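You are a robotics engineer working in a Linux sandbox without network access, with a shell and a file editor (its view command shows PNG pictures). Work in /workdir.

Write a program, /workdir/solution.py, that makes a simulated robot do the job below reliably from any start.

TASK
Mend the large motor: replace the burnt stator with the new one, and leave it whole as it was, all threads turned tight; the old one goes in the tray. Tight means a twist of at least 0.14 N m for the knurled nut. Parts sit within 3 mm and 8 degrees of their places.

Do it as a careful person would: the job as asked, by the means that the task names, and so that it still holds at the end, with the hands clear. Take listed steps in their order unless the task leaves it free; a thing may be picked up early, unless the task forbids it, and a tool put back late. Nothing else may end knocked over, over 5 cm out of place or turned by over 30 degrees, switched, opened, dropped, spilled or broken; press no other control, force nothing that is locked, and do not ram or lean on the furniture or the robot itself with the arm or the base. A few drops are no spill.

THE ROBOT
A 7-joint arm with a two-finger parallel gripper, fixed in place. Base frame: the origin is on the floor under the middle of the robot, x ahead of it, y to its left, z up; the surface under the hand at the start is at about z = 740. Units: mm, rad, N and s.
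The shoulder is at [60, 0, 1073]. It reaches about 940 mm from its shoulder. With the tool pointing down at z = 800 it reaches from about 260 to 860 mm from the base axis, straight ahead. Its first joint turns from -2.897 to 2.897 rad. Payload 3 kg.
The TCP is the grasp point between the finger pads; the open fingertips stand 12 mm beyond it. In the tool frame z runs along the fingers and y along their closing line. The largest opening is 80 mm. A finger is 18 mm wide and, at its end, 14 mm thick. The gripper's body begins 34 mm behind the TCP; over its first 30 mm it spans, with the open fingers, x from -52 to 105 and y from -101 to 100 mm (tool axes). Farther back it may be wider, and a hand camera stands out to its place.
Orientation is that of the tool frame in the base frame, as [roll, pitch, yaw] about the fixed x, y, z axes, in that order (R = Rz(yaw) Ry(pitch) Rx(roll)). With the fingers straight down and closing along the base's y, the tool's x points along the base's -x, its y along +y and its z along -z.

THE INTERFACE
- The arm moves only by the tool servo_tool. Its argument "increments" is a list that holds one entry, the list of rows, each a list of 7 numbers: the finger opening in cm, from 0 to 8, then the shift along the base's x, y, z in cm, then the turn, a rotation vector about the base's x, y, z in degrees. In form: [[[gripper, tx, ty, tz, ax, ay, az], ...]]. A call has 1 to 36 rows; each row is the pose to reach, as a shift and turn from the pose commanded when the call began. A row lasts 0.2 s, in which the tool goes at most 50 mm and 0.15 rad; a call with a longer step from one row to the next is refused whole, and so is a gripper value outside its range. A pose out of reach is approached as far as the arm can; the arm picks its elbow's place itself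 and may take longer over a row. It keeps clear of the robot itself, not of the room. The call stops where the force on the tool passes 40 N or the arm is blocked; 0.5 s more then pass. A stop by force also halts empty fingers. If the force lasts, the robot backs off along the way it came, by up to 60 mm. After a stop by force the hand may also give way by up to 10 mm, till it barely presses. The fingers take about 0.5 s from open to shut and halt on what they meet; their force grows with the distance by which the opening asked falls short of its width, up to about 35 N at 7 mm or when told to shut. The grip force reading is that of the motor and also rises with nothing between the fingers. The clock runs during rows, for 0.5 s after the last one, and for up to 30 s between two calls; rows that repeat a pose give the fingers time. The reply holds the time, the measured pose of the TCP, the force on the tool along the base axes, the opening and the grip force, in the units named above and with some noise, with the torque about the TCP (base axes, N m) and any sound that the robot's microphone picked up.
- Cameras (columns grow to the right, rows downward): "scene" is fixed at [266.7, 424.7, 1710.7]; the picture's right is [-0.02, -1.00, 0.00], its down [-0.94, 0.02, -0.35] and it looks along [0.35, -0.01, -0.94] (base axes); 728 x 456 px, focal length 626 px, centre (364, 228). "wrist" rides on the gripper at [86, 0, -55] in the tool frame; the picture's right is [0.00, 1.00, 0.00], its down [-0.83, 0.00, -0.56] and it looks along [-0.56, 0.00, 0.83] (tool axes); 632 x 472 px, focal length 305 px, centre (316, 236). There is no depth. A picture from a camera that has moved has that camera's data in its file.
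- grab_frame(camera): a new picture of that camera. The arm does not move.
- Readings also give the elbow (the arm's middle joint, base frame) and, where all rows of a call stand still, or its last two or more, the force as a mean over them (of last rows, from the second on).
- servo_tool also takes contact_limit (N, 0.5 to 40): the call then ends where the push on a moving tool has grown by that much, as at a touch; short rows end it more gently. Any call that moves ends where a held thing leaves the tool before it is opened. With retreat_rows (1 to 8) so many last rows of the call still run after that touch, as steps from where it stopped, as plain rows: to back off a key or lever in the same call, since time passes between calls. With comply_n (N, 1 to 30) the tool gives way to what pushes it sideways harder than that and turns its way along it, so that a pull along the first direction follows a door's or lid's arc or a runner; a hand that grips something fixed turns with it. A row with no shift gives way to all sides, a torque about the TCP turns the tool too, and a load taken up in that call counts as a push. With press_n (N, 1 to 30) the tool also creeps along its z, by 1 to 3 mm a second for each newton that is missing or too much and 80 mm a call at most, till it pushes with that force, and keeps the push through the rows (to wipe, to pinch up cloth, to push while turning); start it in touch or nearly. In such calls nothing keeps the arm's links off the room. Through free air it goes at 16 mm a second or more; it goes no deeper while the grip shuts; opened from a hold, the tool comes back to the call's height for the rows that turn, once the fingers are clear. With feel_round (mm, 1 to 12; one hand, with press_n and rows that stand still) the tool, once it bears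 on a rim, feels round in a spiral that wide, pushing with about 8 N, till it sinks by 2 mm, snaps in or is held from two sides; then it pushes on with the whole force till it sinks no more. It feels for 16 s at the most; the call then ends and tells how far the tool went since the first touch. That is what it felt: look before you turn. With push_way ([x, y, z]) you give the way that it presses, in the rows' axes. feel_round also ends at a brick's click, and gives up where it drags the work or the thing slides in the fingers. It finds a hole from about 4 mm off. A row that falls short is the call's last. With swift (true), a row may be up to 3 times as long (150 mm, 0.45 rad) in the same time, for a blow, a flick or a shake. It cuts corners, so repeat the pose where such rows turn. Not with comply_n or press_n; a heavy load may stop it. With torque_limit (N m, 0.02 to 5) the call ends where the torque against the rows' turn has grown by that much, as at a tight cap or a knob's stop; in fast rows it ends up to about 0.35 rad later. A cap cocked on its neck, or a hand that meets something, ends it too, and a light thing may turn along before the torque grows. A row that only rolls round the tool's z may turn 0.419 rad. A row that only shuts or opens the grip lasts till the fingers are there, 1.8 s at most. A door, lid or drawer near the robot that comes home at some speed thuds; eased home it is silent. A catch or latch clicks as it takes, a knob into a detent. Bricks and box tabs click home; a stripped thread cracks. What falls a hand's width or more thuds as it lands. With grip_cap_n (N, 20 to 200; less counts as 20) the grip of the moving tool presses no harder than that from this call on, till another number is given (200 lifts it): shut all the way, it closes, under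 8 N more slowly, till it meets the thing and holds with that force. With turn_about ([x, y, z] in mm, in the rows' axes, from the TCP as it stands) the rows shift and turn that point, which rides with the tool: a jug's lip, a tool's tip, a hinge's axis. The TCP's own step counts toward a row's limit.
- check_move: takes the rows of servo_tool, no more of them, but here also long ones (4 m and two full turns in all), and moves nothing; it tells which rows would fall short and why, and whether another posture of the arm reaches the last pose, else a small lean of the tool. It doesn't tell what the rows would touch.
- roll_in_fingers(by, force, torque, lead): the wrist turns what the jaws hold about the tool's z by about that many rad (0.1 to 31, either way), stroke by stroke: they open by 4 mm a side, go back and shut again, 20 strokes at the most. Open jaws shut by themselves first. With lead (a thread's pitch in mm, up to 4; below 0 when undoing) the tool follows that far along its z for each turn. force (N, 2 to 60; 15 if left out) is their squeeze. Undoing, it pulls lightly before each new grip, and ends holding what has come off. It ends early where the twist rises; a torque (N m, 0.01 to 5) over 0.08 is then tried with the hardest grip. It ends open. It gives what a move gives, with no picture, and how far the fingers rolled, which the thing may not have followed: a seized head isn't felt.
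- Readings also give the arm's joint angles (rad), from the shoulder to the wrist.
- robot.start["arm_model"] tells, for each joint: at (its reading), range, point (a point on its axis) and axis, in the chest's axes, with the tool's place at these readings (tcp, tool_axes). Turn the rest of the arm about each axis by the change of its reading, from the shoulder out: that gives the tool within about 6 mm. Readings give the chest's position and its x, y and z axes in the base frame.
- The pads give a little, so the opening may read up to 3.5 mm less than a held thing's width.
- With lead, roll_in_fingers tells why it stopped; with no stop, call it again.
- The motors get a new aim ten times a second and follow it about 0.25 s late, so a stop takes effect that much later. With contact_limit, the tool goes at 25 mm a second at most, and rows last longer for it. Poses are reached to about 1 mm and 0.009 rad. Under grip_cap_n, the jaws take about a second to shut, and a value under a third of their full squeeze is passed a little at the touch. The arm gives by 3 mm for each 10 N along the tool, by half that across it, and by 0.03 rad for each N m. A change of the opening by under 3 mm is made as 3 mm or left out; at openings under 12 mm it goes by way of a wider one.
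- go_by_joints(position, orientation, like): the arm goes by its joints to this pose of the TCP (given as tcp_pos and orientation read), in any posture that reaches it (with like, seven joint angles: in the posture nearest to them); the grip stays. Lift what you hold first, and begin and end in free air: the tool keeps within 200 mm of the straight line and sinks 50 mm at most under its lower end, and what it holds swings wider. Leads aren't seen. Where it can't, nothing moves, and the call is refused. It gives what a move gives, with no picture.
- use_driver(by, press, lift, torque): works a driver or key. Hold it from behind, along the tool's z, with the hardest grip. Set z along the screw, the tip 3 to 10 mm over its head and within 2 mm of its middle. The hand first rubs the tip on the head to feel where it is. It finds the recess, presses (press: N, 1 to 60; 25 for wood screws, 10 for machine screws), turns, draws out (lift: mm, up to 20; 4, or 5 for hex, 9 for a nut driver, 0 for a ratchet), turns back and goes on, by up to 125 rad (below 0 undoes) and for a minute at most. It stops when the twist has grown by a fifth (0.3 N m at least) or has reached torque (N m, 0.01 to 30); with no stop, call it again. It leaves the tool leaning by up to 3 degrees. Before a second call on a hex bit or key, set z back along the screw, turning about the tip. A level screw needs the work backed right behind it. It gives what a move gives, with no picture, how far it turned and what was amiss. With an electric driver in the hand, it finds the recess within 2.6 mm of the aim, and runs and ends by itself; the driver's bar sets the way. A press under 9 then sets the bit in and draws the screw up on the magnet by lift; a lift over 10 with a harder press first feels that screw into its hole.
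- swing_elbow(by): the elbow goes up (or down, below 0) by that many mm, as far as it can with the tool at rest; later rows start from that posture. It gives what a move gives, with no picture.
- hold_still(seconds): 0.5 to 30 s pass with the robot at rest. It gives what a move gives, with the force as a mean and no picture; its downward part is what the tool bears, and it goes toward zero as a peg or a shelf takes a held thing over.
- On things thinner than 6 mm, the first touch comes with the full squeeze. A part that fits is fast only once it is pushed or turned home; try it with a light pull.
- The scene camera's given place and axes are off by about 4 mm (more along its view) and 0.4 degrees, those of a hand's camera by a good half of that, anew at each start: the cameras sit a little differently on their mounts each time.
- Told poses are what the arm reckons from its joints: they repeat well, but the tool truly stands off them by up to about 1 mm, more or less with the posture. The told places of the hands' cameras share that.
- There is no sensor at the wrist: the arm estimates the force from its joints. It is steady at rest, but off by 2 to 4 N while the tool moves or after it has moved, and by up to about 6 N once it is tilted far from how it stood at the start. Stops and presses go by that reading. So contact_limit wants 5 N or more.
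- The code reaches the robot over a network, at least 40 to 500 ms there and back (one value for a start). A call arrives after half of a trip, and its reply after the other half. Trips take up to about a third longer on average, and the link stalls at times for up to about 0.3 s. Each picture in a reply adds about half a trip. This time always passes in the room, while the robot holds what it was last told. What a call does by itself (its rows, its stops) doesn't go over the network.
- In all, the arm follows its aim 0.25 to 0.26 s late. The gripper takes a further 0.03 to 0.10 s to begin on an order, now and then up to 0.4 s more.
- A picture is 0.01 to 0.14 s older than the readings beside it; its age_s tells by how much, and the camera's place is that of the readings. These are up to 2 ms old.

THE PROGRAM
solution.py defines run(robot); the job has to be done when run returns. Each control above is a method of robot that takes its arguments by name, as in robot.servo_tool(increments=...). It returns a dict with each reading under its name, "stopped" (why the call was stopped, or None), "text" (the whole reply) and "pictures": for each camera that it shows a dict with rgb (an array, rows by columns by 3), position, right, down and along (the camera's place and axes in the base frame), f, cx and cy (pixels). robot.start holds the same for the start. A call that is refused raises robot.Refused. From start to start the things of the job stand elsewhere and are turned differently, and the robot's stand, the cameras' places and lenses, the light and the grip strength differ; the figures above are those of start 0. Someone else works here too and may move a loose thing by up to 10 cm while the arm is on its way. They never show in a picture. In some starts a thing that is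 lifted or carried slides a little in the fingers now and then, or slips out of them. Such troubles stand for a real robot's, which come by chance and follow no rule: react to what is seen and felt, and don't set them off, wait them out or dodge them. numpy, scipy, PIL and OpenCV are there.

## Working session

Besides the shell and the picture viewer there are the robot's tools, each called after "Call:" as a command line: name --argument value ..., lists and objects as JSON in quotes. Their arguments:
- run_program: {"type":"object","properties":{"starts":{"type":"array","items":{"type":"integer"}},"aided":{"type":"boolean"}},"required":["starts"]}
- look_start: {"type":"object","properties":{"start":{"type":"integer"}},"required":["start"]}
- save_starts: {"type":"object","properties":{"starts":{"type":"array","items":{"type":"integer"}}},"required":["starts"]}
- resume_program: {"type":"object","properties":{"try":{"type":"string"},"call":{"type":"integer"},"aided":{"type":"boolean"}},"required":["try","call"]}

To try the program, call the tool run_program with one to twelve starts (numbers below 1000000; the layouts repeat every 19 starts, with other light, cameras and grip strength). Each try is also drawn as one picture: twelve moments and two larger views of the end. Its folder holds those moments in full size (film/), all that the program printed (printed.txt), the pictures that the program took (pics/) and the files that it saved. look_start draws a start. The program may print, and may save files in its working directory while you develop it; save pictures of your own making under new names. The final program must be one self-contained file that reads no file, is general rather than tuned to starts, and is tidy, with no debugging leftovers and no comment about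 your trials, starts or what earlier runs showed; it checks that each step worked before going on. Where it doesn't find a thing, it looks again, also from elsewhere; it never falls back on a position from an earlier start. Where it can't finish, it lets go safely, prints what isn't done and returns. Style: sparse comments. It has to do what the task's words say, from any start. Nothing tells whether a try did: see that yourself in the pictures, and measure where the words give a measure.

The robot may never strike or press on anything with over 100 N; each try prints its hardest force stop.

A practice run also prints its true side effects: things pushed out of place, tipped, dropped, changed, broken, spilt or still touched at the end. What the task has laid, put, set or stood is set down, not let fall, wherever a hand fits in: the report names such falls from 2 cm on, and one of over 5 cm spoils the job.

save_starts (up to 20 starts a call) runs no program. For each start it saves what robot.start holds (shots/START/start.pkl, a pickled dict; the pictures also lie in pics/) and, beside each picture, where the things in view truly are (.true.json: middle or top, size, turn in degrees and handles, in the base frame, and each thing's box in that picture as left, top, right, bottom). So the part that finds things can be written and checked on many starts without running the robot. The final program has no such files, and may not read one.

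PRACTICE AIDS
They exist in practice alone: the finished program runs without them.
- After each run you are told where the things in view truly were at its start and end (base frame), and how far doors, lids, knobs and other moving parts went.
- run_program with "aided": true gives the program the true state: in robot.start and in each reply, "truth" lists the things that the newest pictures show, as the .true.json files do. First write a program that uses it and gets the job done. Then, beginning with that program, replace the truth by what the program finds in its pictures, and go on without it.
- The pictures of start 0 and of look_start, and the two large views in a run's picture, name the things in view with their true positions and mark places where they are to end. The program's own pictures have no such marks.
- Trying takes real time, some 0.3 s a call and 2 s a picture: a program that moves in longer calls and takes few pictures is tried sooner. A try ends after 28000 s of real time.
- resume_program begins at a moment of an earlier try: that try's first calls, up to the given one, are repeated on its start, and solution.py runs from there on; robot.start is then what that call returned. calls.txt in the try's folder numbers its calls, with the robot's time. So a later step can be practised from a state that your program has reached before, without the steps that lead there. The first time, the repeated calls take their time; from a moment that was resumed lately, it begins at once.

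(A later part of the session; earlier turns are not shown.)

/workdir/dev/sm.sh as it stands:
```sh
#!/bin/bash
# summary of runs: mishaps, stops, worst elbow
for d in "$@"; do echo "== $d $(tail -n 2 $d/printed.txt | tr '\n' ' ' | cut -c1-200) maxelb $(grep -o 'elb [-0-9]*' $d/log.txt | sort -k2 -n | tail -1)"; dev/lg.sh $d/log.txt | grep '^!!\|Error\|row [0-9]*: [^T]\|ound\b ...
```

Call:
run_program --starts '[19,21,22,23,24,25,28,33,34,35,37,27]' --aided true

```text
start 19: the program ran to its end; ended at 474 s after 252 calls; force stops 0; side effects: none; picture: runs/032_start19/film.png
truly, at the start (base frame, mm): new stator middle [507.0, 568.0, 752.0], turned -61.0 degrees; motor bell middle [520.0, 431.0, 783.0], turned -45.0 degrees; knurled nut middle [520.0, 431.0, 817.0], turned -45.0 degrees; burnt stator middle [515.0, 425.0, 771.0], turned -45.0 degrees; scrap top [660.0, 359.0, 744.0], turned -39.0 degrees
truly, at the end (base frame, mm): new stator middle [515.0, 426.0, 771.0], turned -45.0 degrees; spacer sleeve middle [519.0, 431.0, 790.0], turned -45.0 degrees; motor bell middle [520.0, 430.0, 783.0], turned -45.0 degrees; ball bearing middle [520.0, 431.0, 804.0], turned -45.0 degrees; knurled nut middle [520.0, 431.0, 817.0], turned 59.0 degrees; burnt stator middle [656.0, 358.0, 756.0], turned -100.0 degrees; scrap top [660.0, 359.0, 744.0], turned -39.0 degrees; yellow plug middle [314.0, 557.0, 745.0], turned -45.0 degrees; tray middle [660.0, 359.0, 752.0], turned -39.0 degrees; yellow plug middle [286.0, 585.0, 745.0], turned -45.0 degrees; charging lead middle [387.0, 630.0, 743.0]; yellow plug middle [257.0, 614.0, 745.0], turned -45.0 degrees; charging lead middle [358.0, 658.0, 743.0]; charging lead middle [330.0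, 687.0, 743.0]; yellow plug middle [460.0, 703.0, 745.0], turned -45.0 degrees
The motor is mended.
clock 474.2

start 21: the program ran to its end; ended at 548 s after 247 calls; force stops 0; side effects: none; picture: runs/032_start21/film.png
truly, at the start (base frame, mm): new stator middle [515.0, 344.0, 752.0], turned 79.0 degrees; motor bell middle [626.0, 395.0, 783.0], turned -45.0 degrees; ball bearing middle [626.0, 395.0, 804.0], turned -45.0 degrees; knurled nut middle [626.0, 395.0, 817.0], turned -45.0 degrees; burnt stator middle [621.0, 390.0, 771.0], turned -45.0 degrees; scrap top [693.0, 292.0, 744.0], turned -67.0 degrees
truly, at the end (base frame, mm): new stator middle [621.0, 390.0, 771.0], turned -45.0 degrees; spacer sleeve middle [626.0, 395.0, 790.0], turned -58.0 degrees; motor bell middle [626.0, 396.0, 783.0], turned -45.0 degrees; ball bearing middle [626.0, 395.0, 804.0], turned -45.0 degrees; knurled nut middle [626.0, 395.0, 817.0], turned -33.0 degrees; burnt stator middle [689.0, 286.0, 756.0], turned -45.0 degrees; scrap top [693.0, 292.0, 744.0], turned -67.0 degrees; tray middle [693.0, 292.0, 752.0], turned -67.0 degrees; yellow plug middle [420.0, 522.0, 745.0], turned -45.0 degrees; yellow plug middle [392.0, 550.0, 745.0], turned -45.0 degrees; charging lead middle [493.0, 595.0, 743.0]; yellow plug middle [363.0, 578.0, 745.0], turned -45.0 degrees; charging lead middle [465.0, 623.0, 743.0]; charging lead middle [436.0, 651.0, 743.0]; yellow plug middle [566.0, 668.0, 745.0], turned -45.0 degrees
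The motor is mended.
clock 548.0

start 22: the program ran to its end; ended at 499 s after 249 calls; force stops 0; side effects: none; picture: runs/032_start22/film.png
truly, at the start (base frame, mm): new stator middle [544.0, 402.0, 752.0], turned -134.0 degrees; motor bell middle [661.0, 431.0, 783.0], turned -45.0 degrees; ball bearing middle [661.0, 431.0, 804.0], turned -45.0 degrees; knurled nut middle [661.0, 431.0, 817.0], turned -45.0 degrees; burnt stator middle [656.0, 425.0, 771.0], turned -45.0 degrees; scrap top [750.0, 322.0, 744.0], turned -71.0 degrees; yellow plug middle [455.0, 557.0, 745.0], turned -45.0 degrees; yellow plug middle [427.0, 585.0, 745.0], turned -45.0 degrees; yellow plug middle [399.0, 614.0, 745.0], turned -45.0 degrees
truly, at the end (base frame, mm): new stator middle [656.0, 425.0, 771.0], turned -45.0 degrees; spacer sleeve middle [662.0, 431.0, 790.0], turned -45.0 degrees; motor bell middle [661.0, 430.0, 783.0], turned -45.0 degrees; ball bearing middle [661.0, 431.0, 804.0], turned -45.0 degrees; knurled nut middle [661.0, 431.0, 817.0], turned -38.0 degrees; burnt stator middle [744.0, 324.0, 756.0], turned -95.0 degrees; scrap top [750.0, 322.0, 744.0], turned -71.0 degrees; tray middle [750.0, 322.0, 752.0], turned -71.0 degrees; yellow plug middle [455.0, 557.0, 745.0], turned -45.0 degrees; yellow plug middle [427.0, 585.0, 745.0], turned -45.0 degrees; charging lead middle [528.0, 630.0, 743.0]; yellow plug middle [399.0, 614.0, 745.0], turned -45.0 degrees; charging lead middle [500.0, 658.0, 743.0]; charging lead middle [472.0, 687.0, 743.0]; yellow plug middle [601.0, 703.0, 745.0], turned -45.0 degrees
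The motor is mended.
clock 498.5

start 23: the program ran to its end; ended at 535 s after 268 calls; force stops 0; side effects: none; picture: runs/032_start23/film.png
truly, at the start (base frame, mm): new stator middle [202.0, 750.0, 752.0], turned 16.0 degrees; spacer sleeve middle [213.0, 572.0, 790.0], turned 0.0 degrees; motor bell middle [213.0, 572.0, 783.0], turned 0.0 degrees; ball bearing middle [213.0, 572.0, 804.0], turned 0.0 degrees; knurled nut middle [213.0, 572.0, 817.0], turned 0.0 degrees; burnt stator middle [213.0, 565.0, 771.0], turned 0.0 degrees; scrap top [322.0, 469.0, 744.0], turned 15.0 degrees; tray middle [322.0, 469.0, 752.0], turned 15.0 degrees; charging lead middle [-22.0, 619.0, 743.0]; charging lead middle [-62.0, 619.0, 743.0]; charging lead middle [-102.0, 619.0, 743.0]
truly, at the end (base frame, mm): new stator middle [213.0, 565.0, 771.0], turned 0.0 degrees; spacer sleeve middle [213.0, 572.0, 790.0], turned 0.0 degrees; motor bell middle [213.0, 572.0, 783.0], turned 0.0 degrees; ball bearing middle [213.0, 572.0, 804.0], turned 21.0 degrees; knurled nut middle [213.0, 572.0, 817.0], turned 104.0 degrees; burnt stator middle [322.0, 462.0, 756.0], turned 0.0 degrees; scrap top [322.0, 469.0, 744.0], turned 15.0 degrees; tray middle [322.0, 469.0, 752.0], turned 15.0 degrees; yellow plug middle [-22.0, 516.0, 745.0], turned 0.0 degrees; yellow plug middle [-62.0, 516.0, 745.0], turned 0.0 degrees; charging lead middle [-22.0, 619.0, 743.0]; yellow plug middle [-102.0, 516.0, 745.0], turned 0.0 degrees; charging lead middle [-62.0, 619.0, 743.0]; charging lead middle [-102.0, 619.0, 743.0]; yellow plug middle [-22.0, 722.0, 745.0], turned 0.0 degrees
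The motor is mended.
clock 535.3

start 24: the program ran to its end; ended at 492 s after 254 calls; force stops 0; side effects: none; picture: runs/032_start24/film.png
truly, at the start (base frame, mm): new stator middle [853.0, -21.0, 752.0], turned -179.0 degrees; motor bell middle [672.0, -63.0, 783.0], turned -90.0 degrees; ball bearing middle [672.0, -63.0, 804.0], turned -90.0 degrees; knurled nut middle [672.0, -63.0, 817.0], turned -90.0 degrees; burnt stator middle [665.0, -63.0, 771.0], turned -90.0 degrees; scrap top [676.0, -197.0, 744.0], turned -99.0 degrees; tray middle [676.0, -197.0, 752.0], turned -99.0 degrees; charging lead middle [719.0, 172.0, 743.0]; motor leaflet middle [1003.0, -27.0, 873.0], turned -86.0 degrees; yellow plug middle [616.0, 172.0, 745.0], turned -90.0 degrees; yellow plug middle [822.0, 172.0, 745.0], turned -90.0 degrees; charging lead middle [719.0, 212.0, 743.0]; yellow plug middle [822.0, 212.0, 745.0], turned -90.0 degrees; charging lead middle [719.0, 252.0, 743.0]; yellow plug middle [822.0, 252.0, 745.0], turned -90.0 degrees
truly, at the end (base frame, mm): new stator middle [665.0, -62.0, 771.0], turned -90.0 degrees; spacer sleeve middle [672.0, -63.0, 790.0], turned -90.0 degrees; motor bell middle [673.0, -63.0, 783.0], turned -90.0 degrees; ball bearing middle [673.0, -63.0, 804.0], turned -90.0 degrees; knurled nut middle [672.0, -63.0, 817.0], turned -83.0 degrees; burnt stator middle [671.0, -193.0, 756.0], turned -140.0 degrees; scrap top [676.0, -197.0, 744.0], turned -99.0 degrees; tray middle [676.0, -197.0, 752.0], turned -99.0 degrees; yellow plug middle [616.0, 172.0, 745.0], turned -90.0 degrees; yellow plug middle [616.0, 212.0, 745.0], turned -90.0 degrees; charging lead middle [719.0, 172.0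, 743.0]; yellow plug middle [616.0, 252.0, 745.0], turned -90.0 degrees; charging lead middle [719.0, 212.0, 743.0]; charging lead middle [719.0, 252.0, 743.0]; yellow plug middle [822.0, 172.0, 745.0], turned -90.0 degrees
The motor is mended.
clock 491.8

start 25: the program ran to its end; ended at 511 s after 259 calls; force stops 0; side effects: none; picture: runs/032_start25/film.png
truly, at the start (base frame, mm): new stator middle [475.0, 534.0, 752.0], turned 132.0 degrees; motor bell middle [590.0, 431.0, 783.0], turned -45.0 degrees; ball bearing middle [590.0, 431.0, 804.0], turned -45.0 degrees; knurled nut middle [590.0, 431.0, 817.0], turned -45.0 degrees; burnt stator middle [585.0, 426.0, 771.0], turned -45.0 degrees; scrap top [688.0, 331.0, 744.0], turned -50.0 degrees
truly, at the end (base frame, mm): new stator middle [585.0, 426.0, 771.0], turned -45.0 degrees; spacer sleeve middle [591.0, 431.0, 790.0], turned -45.0 degrees; motor bell middle [591.0, 431.0, 783.0], turned -45.0 degrees; ball bearing middle [590.0, 431.0, 804.0], turned -45.0 degrees; knurled nut middle [590.0, 431.0, 817.0], turned 59.0 degrees; burnt stator middle [683.0, 331.0, 756.0], turned -95.0 degrees; scrap top [688.0, 331.0, 744.0], turned -50.0 degrees; tray middle [688.0, 331.0, 752.0], turned -50.0 degrees; yellow plug middle [385.0, 557.0, 745.0], turned -45.0 degrees; yellow plug middle [356.0, 586.0, 745.0], turned -45.0 degrees; charging lead middle [457.0, 630.0, 743.0]; yellow plug middle [328.0, 614.0, 745.0], turned -45.0 degrees; charging lead middle [429.0, 658.0, 743.0]; charging lead middle [401.0, 687.0, 743.0]; yellow plug middle [530.0, 703.0, 745.0], turned -45.0 degrees
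The motor is mended.
clock 511.3

start 28: the program ran to its end; ended at 658 s after 266 calls; force stops 2, the hardest at 40 N; side effects: none; picture: runs/032_start28/film.png
truly, at the start (base frame, mm): new stator middle [764.0, -114.0, 752.0], turned 155.0 degrees; motor bell middle [672.0, -163.0, 783.0], turned -90.0 degrees; ball bearing middle [672.0, -163.0, 804.0], turned -90.0 degrees; knurled nut middle [672.0, -163.0, 817.0], turned -90.0 degrees; burnt stator middle [665.0, -163.0, 771.0], turned -90.0 degrees; scrap top [652.0, -314.0, 744.0], turned -88.0 degrees; yellow plug middle [616.0, 72.0, 745.0], turned -90.0 degrees; tray middle [652.0, -314.0, 752.0], turned -88.0 degrees; yellow plug middle [616.0, 112.0, 745.0], turned -90.0 degrees
truly, at the end (base frame, mm): new stator middle [665.0, -163.0, 771.0], turned -90.0 degrees; spacer sleeve middle [672.0, -164.0, 790.0], turned -90.0 degrees; motor bell middle [672.0, -163.0, 783.0], turned -90.0 degrees; ball bearing middle [672.0, -164.0, 804.0], turned -87.0 degrees; knurled nut middle [672.0, -163.0, 817.0], turned -87.0 degrees; burnt stator middle [649.0, -312.0, 756.0], turned -150.0 degrees; scrap top [652.0, -314.0, 744.0], turned -88.0 degrees; tray middle [652.0, -314.0, 752.0], turned -88.0 degrees; yellow plug middle [616.0, 72.0, 745.0], turned -90.0 degrees; yellow plug middle [616.0, 112.0, 745.0], turned -90.0 degrees; charging lead middle [719.0, 72.0, 743.0]; yellow plug middle [616.0, 152.0, 745.0], turned -90.0 degrees; charging lead middle [719.0, 112.0, 743.0]; charging lead middle [719.0, 152.0, 743.0]; yellow plug middle [822.0, 72.0, 745.0], turned -90.0 degrees
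Trying again: the ball bearing is not in the fingers.
The motor is mended.
clock 657.5

start 33: the program ran to its end; ended at 510 s after 255 calls; force stops 0; side effects: none; picture: runs/032_start33/film.png
truly, at the start (base frame, mm): new stator middle [705.0, 479.0, 752.0], turned -151.0 degrees; motor bell middle [626.0, 395.0, 783.0], turned -45.0 degrees; ball bearing middle [626.0, 395.0, 804.0], turned -45.0 degrees; knurled nut middle [626.0, 395.0, 817.0], turned -45.0 degrees; burnt stator middle [621.0, 390.0, 771.0], turned -45.0 degrees; scrap top [658.0, 270.0, 744.0], turned -60.0 degrees; tray middle [658.0, 270.0, 752.0], turned -60.0 degrees
truly, at the end (base frame, mm): new stator middle [620.0, 390.0, 771.0], turned -46.0 degrees; spacer sleeve middle [625.0, 395.0, 790.0], turned -45.0 degrees; motor bell middle [625.0, 395.0, 783.0], turned -45.0 degrees; ball bearing middle [626.0, 395.0, 804.0], turned -45.0 degrees; knurled nut middle [626.0, 395.0, 817.0], turned 59.0 degrees; burnt stator middle [655.0, 265.0, 756.0], turned -45.0 degrees; scrap top [658.0, 270.0, 744.0], turned -60.0 degrees; tray middle [658.0, 270.0, 752.0], turned -60.0 degrees; yellow plug middle [420.0, 522.0, 745.0], turned -45.0 degrees; yellow plug middle [392.0, 550.0, 745.0], turned -45.0 degrees; charging lead middle [493.0, 595.0, 743.0]; yellow plug middle [363.0, 578.0, 745.0], turned -45.0 degrees; charging lead middle [465.0, 623.0, 743.0]; charging lead middle [436.0, 651.0, 743.0]; yellow plug middle [566.0, 668.0, 745.0], turned -45.0 degrees
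The motor is mended.
clock 509.6

start 34: the program ran to its end; ended at 517 s after 247 calls; force stops 1, the hardest at 40 N; side effects: none; picture: runs/032_start34/film.png
truly, at the start (base frame, mm): new stator middle [561.0, 536.0, 752.0], turned -7.0 degrees; motor bell middle [520.0, 431.0, 783.0], turned -45.0 degrees; ball bearing middle [520.0, 431.0, 804.0], turned -45.0 degrees; knurled nut middle [520.0, 431.0, 817.0], turned -45.0 degrees; burnt stator middle [514.0, 426.0, 771.0], turned -45.0 degrees; scrap top [556.0, 295.0, 744.0], turned -13.0 degrees; tray middle [556.0, 295.0, 752.0], turned -13.0 degrees
truly, at the end (base frame, mm): new stator middle [515.0, 425.0, 771.0], turned -45.0 degrees; spacer sleeve middle [520.0, 431.0, 790.0], turned -45.0 degrees; motor bell middle [520.0, 431.0, 783.0], turned -45.0 degrees; ball bearing middle [520.0, 431.0, 804.0], turned -45.0 degrees; knurled nut middle [520.0, 431.0, 817.0], turned -33.0 degrees; burnt stator middle [552.0, 290.0, 756.0], turned -45.0 degrees; scrap top [556.0, 295.0, 744.0], turned -13.0 degrees; tray middle [556.0, 295.0, 752.0], turned -13.0 degrees; yellow plug middle [314.0, 557.0, 745.0], turned -45.0 degrees; yellow plug middle [286.0, 586.0, 745.0], turned -45.0 degrees; charging lead middle [387.0, 630.0, 743.0]; yellow plug middle [257.0, 614.0, 745.0], turned -45.0 degrees; charging lead middle [358.0, 658.0, 743.0]; charging lead middle [330.0, 687.0, 743.0]; yellow plug middle [459.0, 703.0, 745.0], turned -45.0 degrees
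The motor is mended.
clock 517.2

start 35: the program ran to its end; ended at 548 s after 253 calls; force stops 0; side effects: none; picture: runs/032_start35/film.png
truly, at the start (base frame, mm): new stator middle [548.0, 484.0, 752.0], turned 31.0 degrees; motor bell middle [484.0, 395.0, 783.0], turned -45.0 degrees; ball bearing middle [484.0, 395.0, 804.0], turned -45.0 degrees; knurled nut middle [484.0, 395.0, 817.0], turned -45.0 degrees; burnt stator middle [479.0, 390.0, 771.0], turned -45.0 degrees; scrap top [587.0, 330.0, 744.0], turned -15.0 degrees; yellow plug middle [278.0, 522.0, 745.0], turned -45.0 degrees; yellow plug middle [250.0, 550.0, 745.0], turned -45.0 degrees; yellow plug middle [222.0, 578.0, 745.0], turned -45.0 degrees; charging lead middle [351.0, 595.0, 743.0]; charging lead middle [323.0, 623.0, 743.0]; charging lead middle [295.0, 651.0, 743.0]
truly, at the end (base frame, mm): new stator middle [479.0, 390.0, 771.0], turned -44.0 degrees; spacer sleeve middle [485.0, 396.0, 790.0], turned -45.0 degrees; motor bell middle [484.0, 395.0, 783.0], turned -45.0 degrees; ball bearing middle [484.0, 395.0, 804.0], turned -45.0 degrees; knurled nut middle [484.0, 395.0, 817.0], turned -45.0 degrees; burnt stator middle [584.0, 325.0, 756.0], turned -45.0 degrees; scrap top [587.0, 330.0, 744.0], turned -15.0 degrees; tray middle [587.0, 330.0, 752.0], turned -15.0 degrees; yellow plug middle [278.0, 522.0, 745.0], turned -45.0 degrees; yellow plug middle [250.0, 550.0, 745.0], turned -45.0 degrees; charging lead middle [351.0, 595.0, 743.0]; yellow plug middle [222.0, 578.0, 745.0], turned -45.0 degrees; charging lead middle [323.0, 623.0, 743.0]; charging lead middle [295.0, 651.0, 743.0]; yellow plug middle [424.0, 668.0,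 745.0], turned -45.0 degrees
The motor is mended.
clock 547.7

start 37: the program ran to its end; ended at 604 s after 270 calls; force stops 0; side effects: none; picture: runs/032_start37/film.png
truly, at the start (base frame, mm): new stator middle [574.0, 555.0, 752.0], turned -159.0 degrees; motor bell middle [520.0, 431.0, 783.0], turned -45.0 degrees; ball bearing middle [520.0, 431.0, 804.0], turned -45.0 degrees; knurled nut middle [520.0, 431.0, 817.0], turned -45.0 degrees; burnt stator middle [515.0, 425.0, 771.0], turned -45.0 degrees; scrap top [670.0, 365.0, 744.0], turned -41.0 degrees; tray middle [670.0, 365.0, 752.0], turned -41.0 degrees; yellow plug middle [314.0, 557.0, 745.0], turned -45.0 degrees
truly, at the end (base frame, mm): new stator middle [514.0, 426.0, 771.0], turned -45.0 degrees; spacer sleeve middle [520.0, 431.0, 790.0], turned -45.0 degrees; motor bell middle [520.0, 431.0, 783.0], turned -46.0 degrees; ball bearing middle [519.0, 431.0, 804.0], turned -65.0 degrees; knurled nut middle [520.0, 431.0, 817.0], turned 60.0 degrees; burnt stator middle [668.0, 370.0, 756.0], turned -115.0 degrees; scrap top [670.0, 365.0, 744.0], turned -41.0 degrees; yellow plug middle [314.0, 557.0, 745.0], turned -45.0 degrees; tray middle [670.0, 365.0, 752.0], turned -41.0 degrees; yellow plug middle [286.0, 585.0, 745.0], turned -45.0 degrees; charging lead middle [387.0, 630.0, 743.0]; yellow plug middle [257.0, 614.0, 745.0], turned -45.0 degrees; charging lead middle [358.0, 658.0, 743.0]; charging lead middle [330.0, 687.0, 743.0]; yellow plug middle [460.0, 703.0, 745.0], turned -45.0 degrees
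Trying again: the motor bell did not come off the shaft.
Trying again: the spacer sleeve is no longer there.
The motor is mended.
clock 604.0

start 27: the program ran to its end; ended at 484 s after 249 calls; force stops 0; side effects: none; picture: runs/032_start27/film.png
truly, at the start (base frame, mm): new stator middle [540.0, 275.0, 752.0], turned -73.0 degrees; motor bell middle [661.0, 431.0, 783.0], turned -45.0 degrees; ball bearing middle [661.0, 431.0, 804.0], turned -45.0 degrees; knurled nut middle [661.0, 431.0, 817.0], turned -45.0 degrees; burnt stator middle [656.0, 425.0, 771.0], turned -45.0 degrees; scrap top [750.0, 378.0, 744.0], turned -46.0 degrees
truly, at the end (base frame, mm): new stator middle [656.0, 425.0, 771.0], turned -45.0 degrees; spacer sleeve middle [661.0, 430.0, 790.0], turned -45.0 degrees; motor bell middle [661.0, 430.0, 783.0], turned -45.0 degrees; ball bearing middle [661.0, 430.0, 804.0], turned -45.0 degrees; knurled nut middle [661.0, 431.0, 817.0], turned -42.0 degrees; burnt stator middle [746.0, 376.0, 756.0], turned -55.0 degrees; scrap top [750.0, 378.0, 744.0], turned -46.0 degrees; tray middle [750.0, 378.0, 752.0], turned -46.0 degrees; yellow plug middle [455.0, 557.0, 745.0], turned -45.0 degrees; yellow plug middle [427.0, 585.0, 745.0], turned -45.0 degrees; charging lead middle [528.0, 630.0, 743.0]; yellow plug middle [399.0, 614.0, 745.0], turned -45.0 degrees; charging lead middle [500.0, 658.0, 743.0]; charging lead middle [472.0, 687.0, 743.0]; yellow plug middle [601.0, 703.0, 745.0], turned -45.0 degrees
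The motor is mended.
clock 483.5
```

```bash
cd /workdir && dev/sm.sh runs/032_*; cat dev/lg.sh
```

```text
== runs/032_start19 The motor is mended. clock 474.2  maxelb elb 58
 found (([-104.22, 95.93, 763.31]), 'hd -106.3 tilt 9.7') 0 true c [-106.9 88.2 752.] yaw -16 tilt 10
 found (([-34.02, -155.27, 752.]), 'hd -90.0 tilt 0.0') 0 true c [-34.3 -154.5 746.] yaw 0 tilt 0
 found (([51.56, -115.4 , 774.]), 'hd -90.0 tilt 0.0') 0 true c [51.7 -114.2 757.] yaw 0 tilt 0
 found (([-78.33, -111.75, 749.]), 'hd -90.0 tilt 0.0') 0 true c [-78.5 -110.9 744.] yaw 0 tilt 0
 found (([-20.02, -99.11, 755.]), 'hd -90.0 tilt 0.0') 0 true c [-19.9 -98.5 747.] yaw 46 tilt 0
== runs/032_start21 The motor is mended. clock 548.0  maxelb elb 38
 found (([-50.17, -119.94, 763.38]), 'hd 33.8 tilt 10.1') 0 true c [-42.3 -113.9 752.] yaw 124 tilt 10
 found (([-39.61, -185.98, 752.]), 'hd -90.0 tilt 0.0') 0 true c [-40. -185.3 746.] yaw -13 tilt 0
 found (([-129.87, -99.73, 774.]), 'hd -90.0 tilt 0.0') 0 true c [-130.7 -99.2 757.] yaw 0 tilt 0
 found (([9.04, -156.42, 749.]), 'hd -90.0 tilt 0.0') 0 true c [8. -156.9 744.] yaw 0 tilt 0
 found (([29.56, -98.3 , 755.]), 'hd -90.0 tilt 0.0') 0 true c [28.4 -98.2 747.] yaw -49 tilt 0
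== runs/032_start22 The motor is mended. clock 498.5  maxelb elb 21
 found (([-53.85, -102.8 , 763.37]), 'hd -178.7 tilt 9.8') 0 true c [-62.8 -102.9 752.] yaw -89 tilt 10
 found (([-63.54, -168.16, 752.]), 'hd -90.0 tilt 0.0') 0 true c [-63.1 -168. 746.] yaw 0 tilt 0
 found (([62.01, -159.52, 774.]), 'hd -90.0 tilt 0.0') 0 true c [62.1 -160.8 757.] yaw 0 tilt 0
 found (([-10.44, -156.64, 749.]), 'hd -90.0 tilt 0.0') 0 true c [-10. -156.2 744.] yaw 0 tilt 0
 found (([16.36, -99.96, 755.]), 'hd -90.0 tilt 0.0') 0 true c [16.4 -100.5 747.] yaw -54 tilt 0
== runs/032_start23 The motor is mended. clock 535.3  maxelb elb 61
 found (([-14.11, 187.24, 763.35]), 'hd -73.8 tilt 9.8') 0 true c [-11.2 178.3 752.] yaw 16 tilt 10
 found (([-122.94, -164.61, 763.29]), 'hd -89.9 tilt 9.9') 0 true c [-123.3 -173.7 752.] yaw 0 tilt 10
 found (([32.54, -184.12, 752.]), 'hd -90.0 tilt 0.0') 0 true c [32.7 -183.7 746.] yaw 0 tilt 0
 found (([-36.32, -172.35, 774.]), 'hd -90.0 tilt 0.0') 0 true c [-36.3 -171.7 757.] yaw 0 tilt 0
 found (([-78.54, -112.04, 749.]), 'hd -90.0 tilt 0.0') 0 true c [-78.3 -111.7 744.] yaw 0 tilt 0
198 374.2 servo {'press': 8, 'feel_': 2} [-0.4 1.2 812.3] yaw -0.1 tilt 0.4 F [-1.9 -1.9 -1.7] Tz 0.01 w 19.8 elb -139 row 3: it sank and bears again, or is held from two sides{'the tool went since the first touch': [-0.9, 1.2, -0
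 found (([-19.49, -100.94, 755.]), 'hd -90.0 tilt 0.0') 0 true c [-19.3 -100.7 747.] yaw 46 tilt 0
== runs/032_start24 The motor is mended. clock 491.8  maxelb elb -1
 found (([-33.3 , 181.46, 763.4]), 'hd -178.8 tilt 9.5') 0 true c [-42.9 181.4 752.] yaw -89 tilt 10
 found (([-76.49, -114.04, 752.]), 'hd -90.0 tilt 0.0') 0 true c [-77.2 -113.7 746.] yaw 0 tilt 0
 found (([51.94, -111.97, 774.]), 'hd -90.0 tilt 0.0') 0 true c [51.7 -111.4 757.] yaw 0 tilt 0
 found (([-32.18, -157.67, 749.]), 'hd -90.0 tilt 0.0') 0 true c [-32.1 -157.6 744.] yaw 0 tilt 0
 found (([-19.89, -99.49, 755.]), 'hd -90.0 tilt 0.0') 0 true c [-20.3 -98.6 747.] yaw -53 tilt 0
== runs/032_start25 The motor is mended. clock 511.3  maxelb elb 42
 found (([-155.38, -17.86, 763.37]), 'hd 87.2 tilt 10.2') 0 true c [-154.3 -8.7 752.] yaw 177 tilt 10
139 272.4 servo {'press': 8, 'feel_': 2} [0.7 -0.3 790.2] yaw -59.7 tilt 0.6 F [-0.9 1.3 1.1] Tz -0.09 w 40.0 elb -90 row 3: it sank and bears again, or is held from two sides{'the tool went since the first touch': [-0.3, -1.2, 0.
140 278.1 servo {'press': 8, 'feel_': 2} [-0. 0.9 790.1] yaw -60.9 tilt 0.2 F [-1.3 -1.9 -0.3] Tz -0.05 w 40.0 elb -90 row 3: it sank and bears again, or is held from two sides{'the tool went since the first touch': [0.6, 1.1, 0.0
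141 282.2 servo {'press': 8, 'feel_': 3} [0.3 -0.4 790.3] yaw -60.9 tilt 0.8 F [-0.9 0.2 0.1] Tz -0.07 w 40.0 elb -90 row 3: it sank and bears again, or is held from two sides{'the tool went since the first touch': [-0.8, -1.1, 0.
142 288.0 servo {'press': 8, 'feel_': 4} [-0.1 0.7 790.2] yaw -61.0 tilt 0.7 F [-2. -1.1 0.1] Tz -0.07 w 40.0 elb -90 row 3: it sank and bears again, or is held from two sides{'the tool went since the first touch': [0.6, 1.1, 0.0]
 found (([35.77, -107.58, 752.]), 'hd -90.0 tilt 0.0') 0 true c [36.1 -108.1 746.] yaw 0 tilt 0
 found (([-92.66, -111.75, 774.]), 'hd -90.0 tilt 0.0') 0 true c [-91.9 -111.9 757.] yaw 0 tilt 0
 found (([-32.85, -157.3 , 749.]), 'hd -90.0 tilt 0.0') 0 true c [-32.4 -157. 744.] yaw 0 tilt 0
 found (([-19.65, -99.96, 755.]), 'hd -90.0 tilt 0.0') 0 true c [-19.8 -100.4 747.] yaw 46 tilt 0
== runs/032_start27 The motor is mended. clock 483.5  maxelb elb 8
 found (([27.96, -187.32, 763.33]), 'hd -117.6 tilt 9.8') 0 true c [23.1 -195.4 752.] yaw -28 tilt 10
 found (([-101.29, -99.53, 752.]), 'hd -90.0 tilt 0.0') 0 true c [-101.7 -99.5 746.] yaw 0 tilt 0
 found (([-64.72, -160.05, 774.]), 'hd -90.0 tilt 0.0') 0 true c [-65.1 -159. 757.] yaw 0 tilt 0
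164 304.4 servo {'press': 8, 'feel_': 2} [-0.2 -0.5 791.6] yaw 0.1 tilt 0.7 F [0.1 2.5 -2.2] Tz -0.14 w 49.6 elb -80 row 3: it sank and bears again, or is held from two sides{'the tool went since the first touch': [-1.0, -0.8, 0.0
 found (([39.59, -110.08, 749.]), 'hd -90.0 tilt 0.0') 0 true c [39. -109.2 744.] yaw 0 tilt 0
 found (([-20.36, -99.08, 755.]), 'hd -90.0 tilt 0.0') 0 true c [-21.8 -99.1 747.] yaw -56 tilt 0
== runs/032_start28 The motor is mended. clock 657.5  maxelb elb -16
 found (([-40.42, 89. , 763.41]), 'hd 154.8 tilt 9.9') 0 true c [-49.2 91.6 752.] yaw -115 tilt 10
137 337.2 servo {'press': 8, 'feel_': 2} [-0.6 1.6 787.] yaw -0.5 tilt 0.1 F [-0.1 -1. 0.] Tz 0.02 w 40.1 elb -97 row 3: it sank and bears again, or is held from two sides{'the tool went since the first touch': [0.9, 0.7, -0.2]}
 found (([-76.33, -111.15, 752.]), 'hd -90.0 tilt 0.0') 0 true c [-76.2 -112.4 746.] yaw 0 tilt 0
147 354.2 servo {'conta': 6} [-76.3 -111.4 752.9] yaw -0.1 tilt 0.1 F [-0.5 -1.7 -0.8] Tz 0.11 w 33.0 elb -123 row 9: the force on the tool passed its limit at 40 N (the readings are from after the stop); the c 
 found (([52.82, -111.24, 774.]), 'hd -90.0 tilt 0.0') 0 true c [52.8 -111.4 757.] yaw 0 tilt 0
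168 406.1 servo {'press': 8, 'feel_': 2} [-0.6 1.4 791.9] yaw -0.6 tilt 0.2 F [0.7 0.3 -0.7] Tz -0.03 w 49.6 elb -98 row 3: it sank and bears again, or is held from two sides{'the tool went since the first touch': [0.2, 0.6, 0.0]}
 found (([-31.29, -158.52, 749.]), 'hd -90.0 tilt 0.0') 0 true c [-32.2 -158.4 744.] yaw 0 tilt 0
!! pick the ball bearing is not in the fingers
 found (([52.18, -109.25, 749.]), 'hd -90.0 tilt 0.0') 0 true c [51.8 -110.4 744.] yaw 3 tilt 0
191 451.6 servo {'conta': 6} [52.2 -109.7 753.] yaw -0.0 tilt 0.1 F [-1.5 -0.2 -2.2] Tz 0.15 w 38.1 elb -88 row 9: the force on the tool passed its limit at 40 N (the readings are from after the stop); the c 
 found (([-20.05, -99.83, 755.]), 'hd -90.0 tilt 0.0') 0 true c [-20.2 -100.4 747.] yaw -56 tilt 0
== runs/032_start33 The motor is mended. clock 509.6  maxelb elb 32
 found (([5.43, 112.03, 763.39]), 'hd 163.7 tilt 9.6') 0 true c [-3.5 115.3 752.] yaw -106 tilt 10
138 271.4 servo {'press': 8, 'feel_': 2} [0.4 -0.8 789.] yaw 33.9 tilt 0.4 F [-0.8 -0.6 -0.4] Tz 0.07 w 40.0 elb -66 row 3: it sank and bears again, or is held from two sides{'the tool went since the first touch': [-0.6, -1.6, -5.
 found (([-38.92, -154.45, 752.]), 'hd -90.0 tilt 0.0') 0 true c [-38.7 -154.9 746.] yaw 0 tilt 0
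154 298.8 servo {'press': 8, 'feel_': 2} [-0.3 -1.2 796.5] yaw 0.1 tilt 0.5 F [-1.3 -0.6 -0.7] Tz 0.15 w 16.3 elb -82 row 3: it sank and bears again, or is held from two sides{'the tool went since the first touch': [-0.6, -1.0, 0.
 found (([-94.52, -109.42, 774.]), 'hd -90.0 tilt 0.0') 0 true c [-94.6 -108.9 757.] yaw 0 tilt 0
170 326.8 servo {'press': 8, 'feel_': 2} [0.1 -1.6 791.8] yaw 0.3 tilt 0.5 F [0.9 -0.4 -1.] Tz 0.09 w 49.6 elb -81 row 3: it sank and bears again, or is held from two sides{'the tool went since the first touch': [-1.1, -1.3, 0.1]}
 found (([14.97, -149.82, 749.]), 'hd -90.0 tilt 0.0') 0 true c [15. -149.2 744.] yaw 0 tilt 0
 found (([-20.95, -100.07, 755.]), 'hd -90.0 tilt 0.0') 0 true c [-21.8 -99.7 747.] yaw 46 tilt 0
== runs/032_start34 The motor is mended. clock 517.2  maxelb elb 33
70 163.4 servo {'conta': 6} [-19.6 -99.4 753.1] yaw 0.0 tilt 0.1 F [0.1 1.1 0.5] Tz 0.15 w 26.6 elb -45 row 10: the force on the tool passed its limit at 40 N (the readings are from after the stop); the 
 found (([-51.59, 110.8 , 763.35]), 'hd -51.9 tilt 9.8') 0 true c [-45. 103.8 752.] yaw 38 tilt 10
 found (([28.06, -131.29, 752.]), 'hd -90.0 tilt 0.0') 0 true c [28.7 -130.9 746.] yaw 1 tilt 0
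 found (([-92.31, -110.09, 774.]), 'hd -90.0 tilt 0.0') 0 true c [-91.5 -109.8 757.] yaw 0 tilt 0
 found (([-30.46, -157.62, 749.]), 'hd -90.0 tilt 0.0') 0 true c [-29.9 -157.1 744.] yaw 0 tilt 0
 found (([-19.69, -99.52, 755.]), 'hd -90.0 tilt 0.0') 0 true c [-19.4 -99.9 747.] yaw -49 tilt 0
== runs/032_start35 The motor is mended. clock 547.7  maxelb elb 56
 found (([-27.29, 110.24, 763.41]), 'hd -14.3 tilt 10.0') 0 true c [-18.6 108.3 752.] yaw 76 tilt 10
135 282.2 servo {'press': 8, 'feel_': 2} [-0. -0.8 789.1] yaw -33.8 tilt 0.7 F [0.3 2.1 -3.7] Tz 0.23 w 39.9 elb -57 row 3: it sank and bears again, or is held from two sides{'the tool went since the first touch': [-1.5, -0.9, -2.
 found (([-33.69, -154.92, 752.]), 'hd -90.0 tilt 0.0') 0 true c [-34.1 -154.9 746.] yaw 0 tilt 0
 found (([51.6 , -115.33, 774.]), 'hd -90.0 tilt 0.0') 0 true c [51.3 -114.1 757.] yaw 0 tilt 0
168 355.6 servo {'press': 8, 'feel_': 2} [0.1 -0. 791.6] yaw -0.1 tilt 0.6 F [1.8 1.7 -0.6] Tz 0.12 w 49.8 elb -38 row 3: it sank and bears again, or is held from two sides{'the tool went since the first touch': [-0.4, -0.6, 0.0]}
 found (([-77.57, -111.48, 749.]), 'hd -90.0 tilt 0.0') 0 true c [-78.2 -111.3 744.] yaw 0 tilt 0
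 found (([-20.02, -99.99, 755.]), 'hd -90.0 tilt 0.0') 0 true c [-20.2 -99.6 747.] yaw -59 tilt 0
== runs/032_start37 The motor is mended. clock 604.0  maxelb elb 51
94 215.0 servo {'conta': 15} [0.3 0.2 848.5] yaw -0.1 tilt 0.2 F [1.2 -1.1 -1.2] Tz -0.14 w 0.0 elb 3 row 12: the held thing left the tool
!! pick the motor bell did not come off the shaft
 found (([-40.2 , 122.92, 763.41]), 'hd 155.6 tilt 9.8') 0 true c [-49.3 126.7 752.] yaw -114 tilt 10
 found (([-76.2, -113.5, 752.]), 'hd -90.0 tilt 0.0') 0 true c [-75.7 -113.6 746.] yaw 0 tilt 0
!! pick the spacer sleeve is no longer there
 found (([-131.88, -151.69, 752.]), 'hd -90.0 tilt 0.0') 0 true c [-132.4 -151.5 746.] yaw -1 tilt 0
 found (([-38.07, -171.78, 774.]), 'hd -90.0 tilt 0.0') 0 true c [-37.8 -171.7 757.] yaw -1 tilt 0
 found (([38.24, -111.48, 749.]), 'hd -90.0 tilt 0.0') 0 true c [38.1 -111.9 744.] yaw 0 tilt 0
 found (([-20.13, -100.55, 755.]), 'hd -90.0 tilt 0.0') 0 true c [-19.8 -100.4 747.] yaw 46 tilt 0
#!/bin/bash
sed 's/np.float64//g; s/array//g; s/  */ /g; s/\[ /[/g; s/ \]/]/g; s/the force on the tool changed by as much as was asked.*/TOUCH/; s/; the commanded pose[^{]*//; s/stopped in //' "$1"
```

```bash
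cd /workdir && dev/lg.sh runs/032_start28/log.txt | grep -B9 -A4 "passed its limit" | cut -c1-330; echo ======; dev/lg.sh runs/032_start34/log.txt | grep -B6 -A4 "passed its limit" | cut -c1-330; echo =====; dev/lg.sh runs/032_start25/log.txt | grep -B8 -A12 "^139 " | cut -c1-300
```

```text
143 pic v023 wrist
 fit spacer sleeve [-76.33 -111.15 752.] hd -90.0 tilt 0.0 moved [0.6 0. -0.] agree 1.00 shows 1.00 true c [-76.2 -112.4 746.] yaw 0 tilt 0
 found (([-76.33, -111.15, 752.]), 'hd -90.0 tilt 0.0') 0 true c [-76.2 -112.4 746.] yaw 0 tilt 0
>> plan_grip spacer sleeve (([-76.33, -111.15, 752.]), 'hd -90.0 tilt 0.0')
 plan square True tool yaw 0 tilt 0 crowd 0
144 348.8 servo [-76.5 -110.4 849.6] yaw -0.1 tilt 0.1 F [1.6 0.4 -0.1] Tz 0.07 w 33.0 elb -134 
145 350.5 servo [-76.5 -110.7 788.4] yaw -0.1 tilt 0.1 F [2.1 0.7 0.4] Tz 0.23 w 33.0 elb -127 
146 pic v024 wrist
 fit spacer sleeve [-76.37 -112.04 752.] hd -90.0 tilt 0.0 moved [-0. -0.9 -0.] agree 1.00 shows 1.00 true c [-76.2 -112.4 746.] yaw 0 tilt 0
147 354.2 servo {'conta': 6} [-76.3 -111.4 752.9] yaw -0.1 tilt 0.1 F [-0.5 -1.7 -0.8] Tz 0.11 w 33.0 elb -123 row 9: the force on the tool passed its limit at 40 N (the readings are from after the stop); the c 
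148 356.4 servo [-76.3 -111.5 752.9] yaw -0.1 tilt 0.1 F [-0.6 -1.7 -0.8] Tz 0.11 w 16.0 elb -123 
149 358.5 servo [-76.4 -112.3 850.6] yaw -0.1 tilt 0.1 F [-0.8 0.6 -0.5] Tz -0.03 w 16.0 elb -135 
>> slide_on spacer sleeve
>> carry_to_shaft spacer sleeve (([0., 0., 797.]), 'hd -90.0 tilt 0.0')
--
187 pic v034 wrist
 fit ball bearing [52.18 -109.25 749.] hd -90.0 tilt 0.0 moved [-0.3 -0.1 0.] agree 0.95 shows 0.50 true c [51.8 -110.4 744.] yaw 3 tilt 0
 found (([52.18, -109.25, 749.]), 'hd -90.0 tilt 0.0') 0 true c [51.8 -110.4 744.] yaw 3 tilt 0
>> plan_grip ball bearing (([52.18, -109.25, 749.]), 'hd -90.0 tilt 0.0')
 plan square True tool yaw -0 tilt 0 crowd 0
188 445.8 servo [52.3 -109.6 849.3] yaw -0.1 tilt 0.1 F [-1.5 0.3 -1.] Tz 0.2 w 38.1 elb -107 
189 447.5 servo [52.2 -109.1 788.7] yaw -0.0 tilt 0.1 F [2.8 2.2 0.1] Tz 0.2 w 38.1 elb -96 
190 pic v035 wrist
 fit ball bearing [52.28 -109.11 749.] hd -90.0 tilt 0.0 moved [0.1 0.1 0.] agree 0.89 shows 1.00 true c [51.8 -110.4 744.] yaw 3 tilt 0
191 451.6 servo {'conta': 6} [52.2 -109.7 753.] yaw -0.0 tilt 0.1 F [-1.5 -0.2 -2.2] Tz 0.15 w 38.1 elb -88 row 9: the force on the tool passed its limit at 40 N (the readings are from after the stop); the c 
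192 453.6 servo [52.2 -109.7 753.] yaw -0.0 tilt 0.1 F [-0.5 0.8 -1.1] Tz 0.09 w 20.7 elb -88 
193 455.7 servo [52. -110.1 850.3] yaw -0.0 tilt 0.1 F [0.4 1.2 -2.] Tz -0.04 w 20.7 elb -107 
>> slide_on ball bearing
>> carry_to_shaft ball bearing (([0., 0., 813.]), 'hd -90.0 tilt 0.0')
======
65 154.0 servo [-0.4 0.3 832.3] yaw 60.2 tilt 0.4 F [0.2 0.5 -0.1] Tz -0.02 w 26.6 elb -12 
66 155.7 servo {'conta': 15} [-0.3 0.3 850.6] yaw 60.2 tilt 0.4 F [0.1 0.8 -1.] Tz 0.0 w 26.6 elb -12 
>> park knurled nut
67 158.7 servo [-20.4 -99.4 850.7] yaw 0.0 tilt 0.2 F [0.9 2.1 0.7] Tz 0.13 w 26.6 elb -40 
68 pic v009 wrist
69 160.7 servo [-20.5 -99.9 776.1] yaw 0.0 tilt 0.1 F [-0.1 0.6 0.4] Tz 0.13 w 26.6 elb -45 
70 163.4 servo {'conta': 6} [-19.6 -99.4 753.1] yaw 0.0 tilt 0.1 F [0.1 1.1 0.5] Tz 0.15 w 26.6 elb -45 row 10: the force on the tool passed its limit at 40 N (the readings are from after the stop); the 
71 165.2 servo [-19.7 -99.4 753.1] yaw 0.0 tilt 0.1 F [-0. 1. 0.6] Tz 0.15 w 43.8 elb -45 
72 167.0 servo [-19.6 -99.7 849.6] yaw 0.0 tilt 0.1 F [1.6 0.1 -0.1] Tz 0.24 w 43.8 elb -38 
>> pick ball bearing
>> locate ball bearing
=====
>> slide_on new stator
>> carry_to_shaft new stator (([0. , 0. , 787.5]), 'hd -150.0 tilt 0.0')
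136 261.2 servo [-0.7 -0.3 862.7] yaw -59.8 tilt 0.2 F [-1.4 1.4 -0.6] Tz 0.09 w 40.0 elb -93 
137 pic v021 wrist
 fit new stator [-0.81 -0.37 858.78] hd -89.1 tilt 2.2 moved [-0.1 -0.1 -0.4] agree 0.26 shows 0.67 true c [-0.9 -7.8 843.] yaw 1 tilt 0
 fit new stator [-1.83 -0.69 857.03] hd -89.0 tilt 1.6 moved [1.5 1.1 -2.2] agree 0.90 shows 0.88 true c [-0.9 -7.8 843.] yaw 1 tilt 0
 slide new stator [0.43 -1.12 -2.17] hd 0.8 tilt 1.4
138 266.1 servo {'conta': 6} [-0.1 0.4 790.3] yaw -59.7 tilt 0.1 F [-1.2 0.5 0.9] Tz -0.07 w 40.0 elb -91 row 21: TOUCH
139 272.4 servo {'press': 8, 'feel_': 2} [0.7 -0.3 790.2] yaw -59.7 tilt 0.6 F [-0.9 1.3 1.1] Tz -0.09 w 40.0 elb -90 row 3: it sank and bears again, or is held from two sides{'the tool went since the first touch': [-0.3, -1.2, 0.1]}
140 278.1 servo {'press': 8, 'feel_': 2} [-0. 0.9 790.1] yaw -60.9 tilt 0.2 F [-1.3 -1.9 -0.3] Tz -0.05 w 40.0 elb -90 row 3: it sank and bears again, or is held from two sides{'the tool went since the first touch': [0.6, 1.1, 0.0]}
141 282.2 servo {'press': 8, 'feel_': 3} [0.3 -0.4 790.3] yaw -60.9 tilt 0.8 F [-0.9 0.2 0.1] Tz -0.07 w 40.0 elb -90 row 3: it sank and bears again, or is held from two sides{'the tool went since the first touch': [-0.8, -1.1, 0.1]}
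142 288.0 servo {'press': 8, 'feel_': 4} [-0.1 0.7 790.2] yaw -61.0 tilt 0.7 F [-2. -1.1 0.1] Tz -0.07 w 40.0 elb -90 row 3: it sank and bears again, or is held from two sides{'the tool went since the first touch': [0.6, 1.1, 0.0]}
143 289.2 servo [0.2 1.5 789.8] yaw -61.0 tilt 0.7 F [-1.8 -0.4 0.] Tz -0.13 w 57.0 elb -90 
144 290.6 servo [0.4 1.3 849.6] yaw -61.0 tilt 0.7 F [-1.1 0.2 -0.6] Tz -0.03 w 57.0 elb -89 
>> check_seated new stator
145 293.1 servo [-0. 0.7 849.5] yaw -0.2 tilt 0.2 F [-1.8 1.3 -0.6] Tz 0.01 w 57.0 elb -57 
146 pic v022 wrist
 fit new stator [-0.19 0.01 784.85] hd -90.6 tilt 0.0 moved [-0.2 0. -0.1] agree 0.86 shows 0.88 true c [-0.2 -7. 771.] yaw 0 tilt 0
>> pick spacer sleeve
>> locate spacer sleeve
>> inspect spacer sleeve 
```

```bash
cd /workdir && dev/lg.sh runs/032_start28/log.txt | grep -B12 -A3 "^!! pick" | cut -c1-260; echo; dev/lg.sh runs/032_start37/log.txt | grep -B6 -A22 "^94 " | cut -c1-260
```

```text
173 415.2 servo [-31.8 -184.4 849.9] yaw -0.1 tilt 0.2 F [2. 1.4 -0.8] Tz 0.09 w 65.6 elb -127 
174 pic v031 wrist
 fit ball bearing [-31.29 -158.52 749.] hd -90.0 tilt 0.0 moved [0.1 -0. -0.] agree 0.82 shows 1.00 true c [-32.2 -158.4 744.] yaw 0 tilt 0
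 found (([-31.29, -158.52, 749.]), 'hd -90.0 tilt 0.0') 0 true c [-32.2 -158.4 744.] yaw 0 tilt 0
>> plan_grip ball bearing (([-31.29, -158.52, 749.]), 'hd -90.0 tilt 0.0')
 plan square True tool yaw 0 tilt 0 crowd 0
175 418.0 servo [-31.1 -158.4 850.1] yaw -0.1 tilt 0.3 F [-1.4 -0.4 -1.2] Tz 0.03 w 37.7 elb -125 
176 419.7 servo [-30.5 -158.3 788.3] yaw -0.1 tilt 0.3 F [-0.7 1.8 0.1] Tz 0.01 w 37.7 elb -113 
177 pic v032 wrist
 fit ball bearing [-31.44 -158.39 749.] hd -90.0 tilt 0.0 moved [-0.1 0.1 -0.] agree 0.91 shows 1.00 true c [-32.2 -158.4 744.] yaw 0 tilt 0
178 423.4 servo {'conta': 6} [-31.3 -158.6 753.] yaw -0.1 tilt 0.3 F [-0.7 0.2 0.7] Tz 0.01 w 37.7 elb -105 
179 425.2 servo [-31.3 -158.6 752.9] yaw -0.1 tilt 0.3 F [-0.5 -0.2 -0.4] Tz 0.04 w 0.0 elb -106 
!! pick the ball bearing is not in the fingers
>> back_off
180 426.8 servo [-31.3 -158.6 753.] yaw -0.1 tilt 0.3 F [-0.5 -0.2 -0.4] Tz 0.04 w 9.9 elb -106 
181 433.0 servo {'conta': 20} [-31.4 -157.6 870.] yaw -0.1 tilt 0.3 F [-0.2 1. -0.6] Tz 0.06 w 9.9 elb -129 

 fit motor bell [0.15 0.02 799.45] hd -90.0 tilt 0.0 moved [0.1 0. 0.4] agree 0.67 shows 0.96 true c [0.4 -0. 783.] yaw 0 tilt 0
>> plan_grip motor bell (([0.15, 0.02, 799.45]), 'hd -90.0 tilt 0.0')
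 plan square True tool yaw 0 tilt 0 crowd 26
91 207.2 servo [0. -0.4 837.7] yaw -0.1 tilt 0.0 F [0.8 -1.5 -0.3] Tz -0.19 w 66.1 elb 3 
92 210.3 servo {'conta': 6} [-0. 0.4 792.1] yaw -0.1 tilt 0.1 F [0.6 -1.4 0.3] Tz -0.24 w 66.1 elb 4 
93 211.9 servo [-0. 0.2 792.1] yaw -0.1 tilt 0.0 F [0.7 -1.8 0.] Tz -0.25 w 49.7 elb 4 
94 215.0 servo {'conta': 15} [0.3 0.2 848.5] yaw -0.1 tilt 0.2 F [1.2 -1.1 -1.2] Tz -0.14 w 0.0 elb 3 row 12: the held thing left the tool
!! pick the motor bell did not come off the shaft
>> back_off
95 216.7 servo [0.4 0.2 848.3] yaw -0.1 tilt 0.1 F [1.1 -1.1 -1.3] Tz -0.15 w 10.0 elb 3 
96 218.8 servo {'conta': 20} [0.6 -0.1 870.] yaw -0.1 tilt 0.1 F [0.9 -0.6 -2.4] Tz -0.23 w 10.0 elb 2 
 after ('knurled ', ([-19.8, -100.4, 747.]), 'yaw', 46, 'tilt', 0) ('ball bea', ([38.1, -111.9, 744.]), 'yaw', 0, 'tilt', 0) ('motor be', ([-0.3, 0.7, 783.]), 'yaw', -1, 'tilt', 0) ('spacer s', ([-0.3, 0.7, 790.]), 'yaw', 0, 'tilt', 0) ('new stat', ([-49.3, 12
>> pick motor bell
>> locate motor bell
97 220.1 servo [-0. -0.7 850.1] yaw -0.1 tilt 0.1 F [1.5 -0.5 -0.1] Tz -0.09 w 10.0 elb 3 
98 pic v013 wrist
 fit motor bell [-0.03 0.02 799.37] hd -90.0 tilt 0.0 moved [-0. 0. -0.1] agree 0.76 shows 0.96 true c [-0.3 0.7 783.] yaw -1 tilt 0
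>> plan_grip motor bell (([-0.03, 0.02, 799.37]), 'hd -90.0 tilt 0.0')
 plan square True tool yaw -0 tilt 0 crowd 26
99 222.5 servo [-0.4 -0.3 838.] yaw -0.1 tilt 0.1 F [1.6 1.2 -1.] Tz -0.09 w 66.3 elb 4 
100 225.6 servo {'conta': 6} [0. -0.3 792.4] yaw -0.1 tilt 0.2 F [1.5 0.5 0.2] Tz -0.2 w 66.3 elb 5 
101 227.2 servo [0.2 -0.4 792.2] yaw -0.1 tilt 0.1 F [1.6 0.3 0.1] Tz -0.2 w 49.7 elb 6 
102 231.5 servo {'conta': 15} [0.3 -0.3 870.1] yaw -0.1 tilt 0.1 F [0.5 -0.5 -2.2] Tz -0.17 w 49.7 elb 3 
>> park motor bell
103 234.2 servo [-38.5 -172.4 870.4] yaw -0.1 tilt 0.1 F [1.7 -0.9 -2.4] Tz -0.13 w 49.7 elb -19 
104 pic v014 wrist
105 236.5 servo [-38.2 -172.1 796.] yaw -0.1 tilt 0.2 F [1.3 0.6 -0.9] Tz -0.04 w 49.7 elb -11 
106 240.0 servo {'conta': 6} [-38. -172.4 766.4] yaw -0.1 tilt 0.1 F [0.9 -1.3 0.] Tz -0.25 w 49.7 elb -10 row 13: TOUCH
107 241.7 servo [-38. -172.4 766.4] yaw -0.1 tilt 0.1 F [1.1 -1.2 -0.1] Tz -0.26 w 65.7 elb -10 
```

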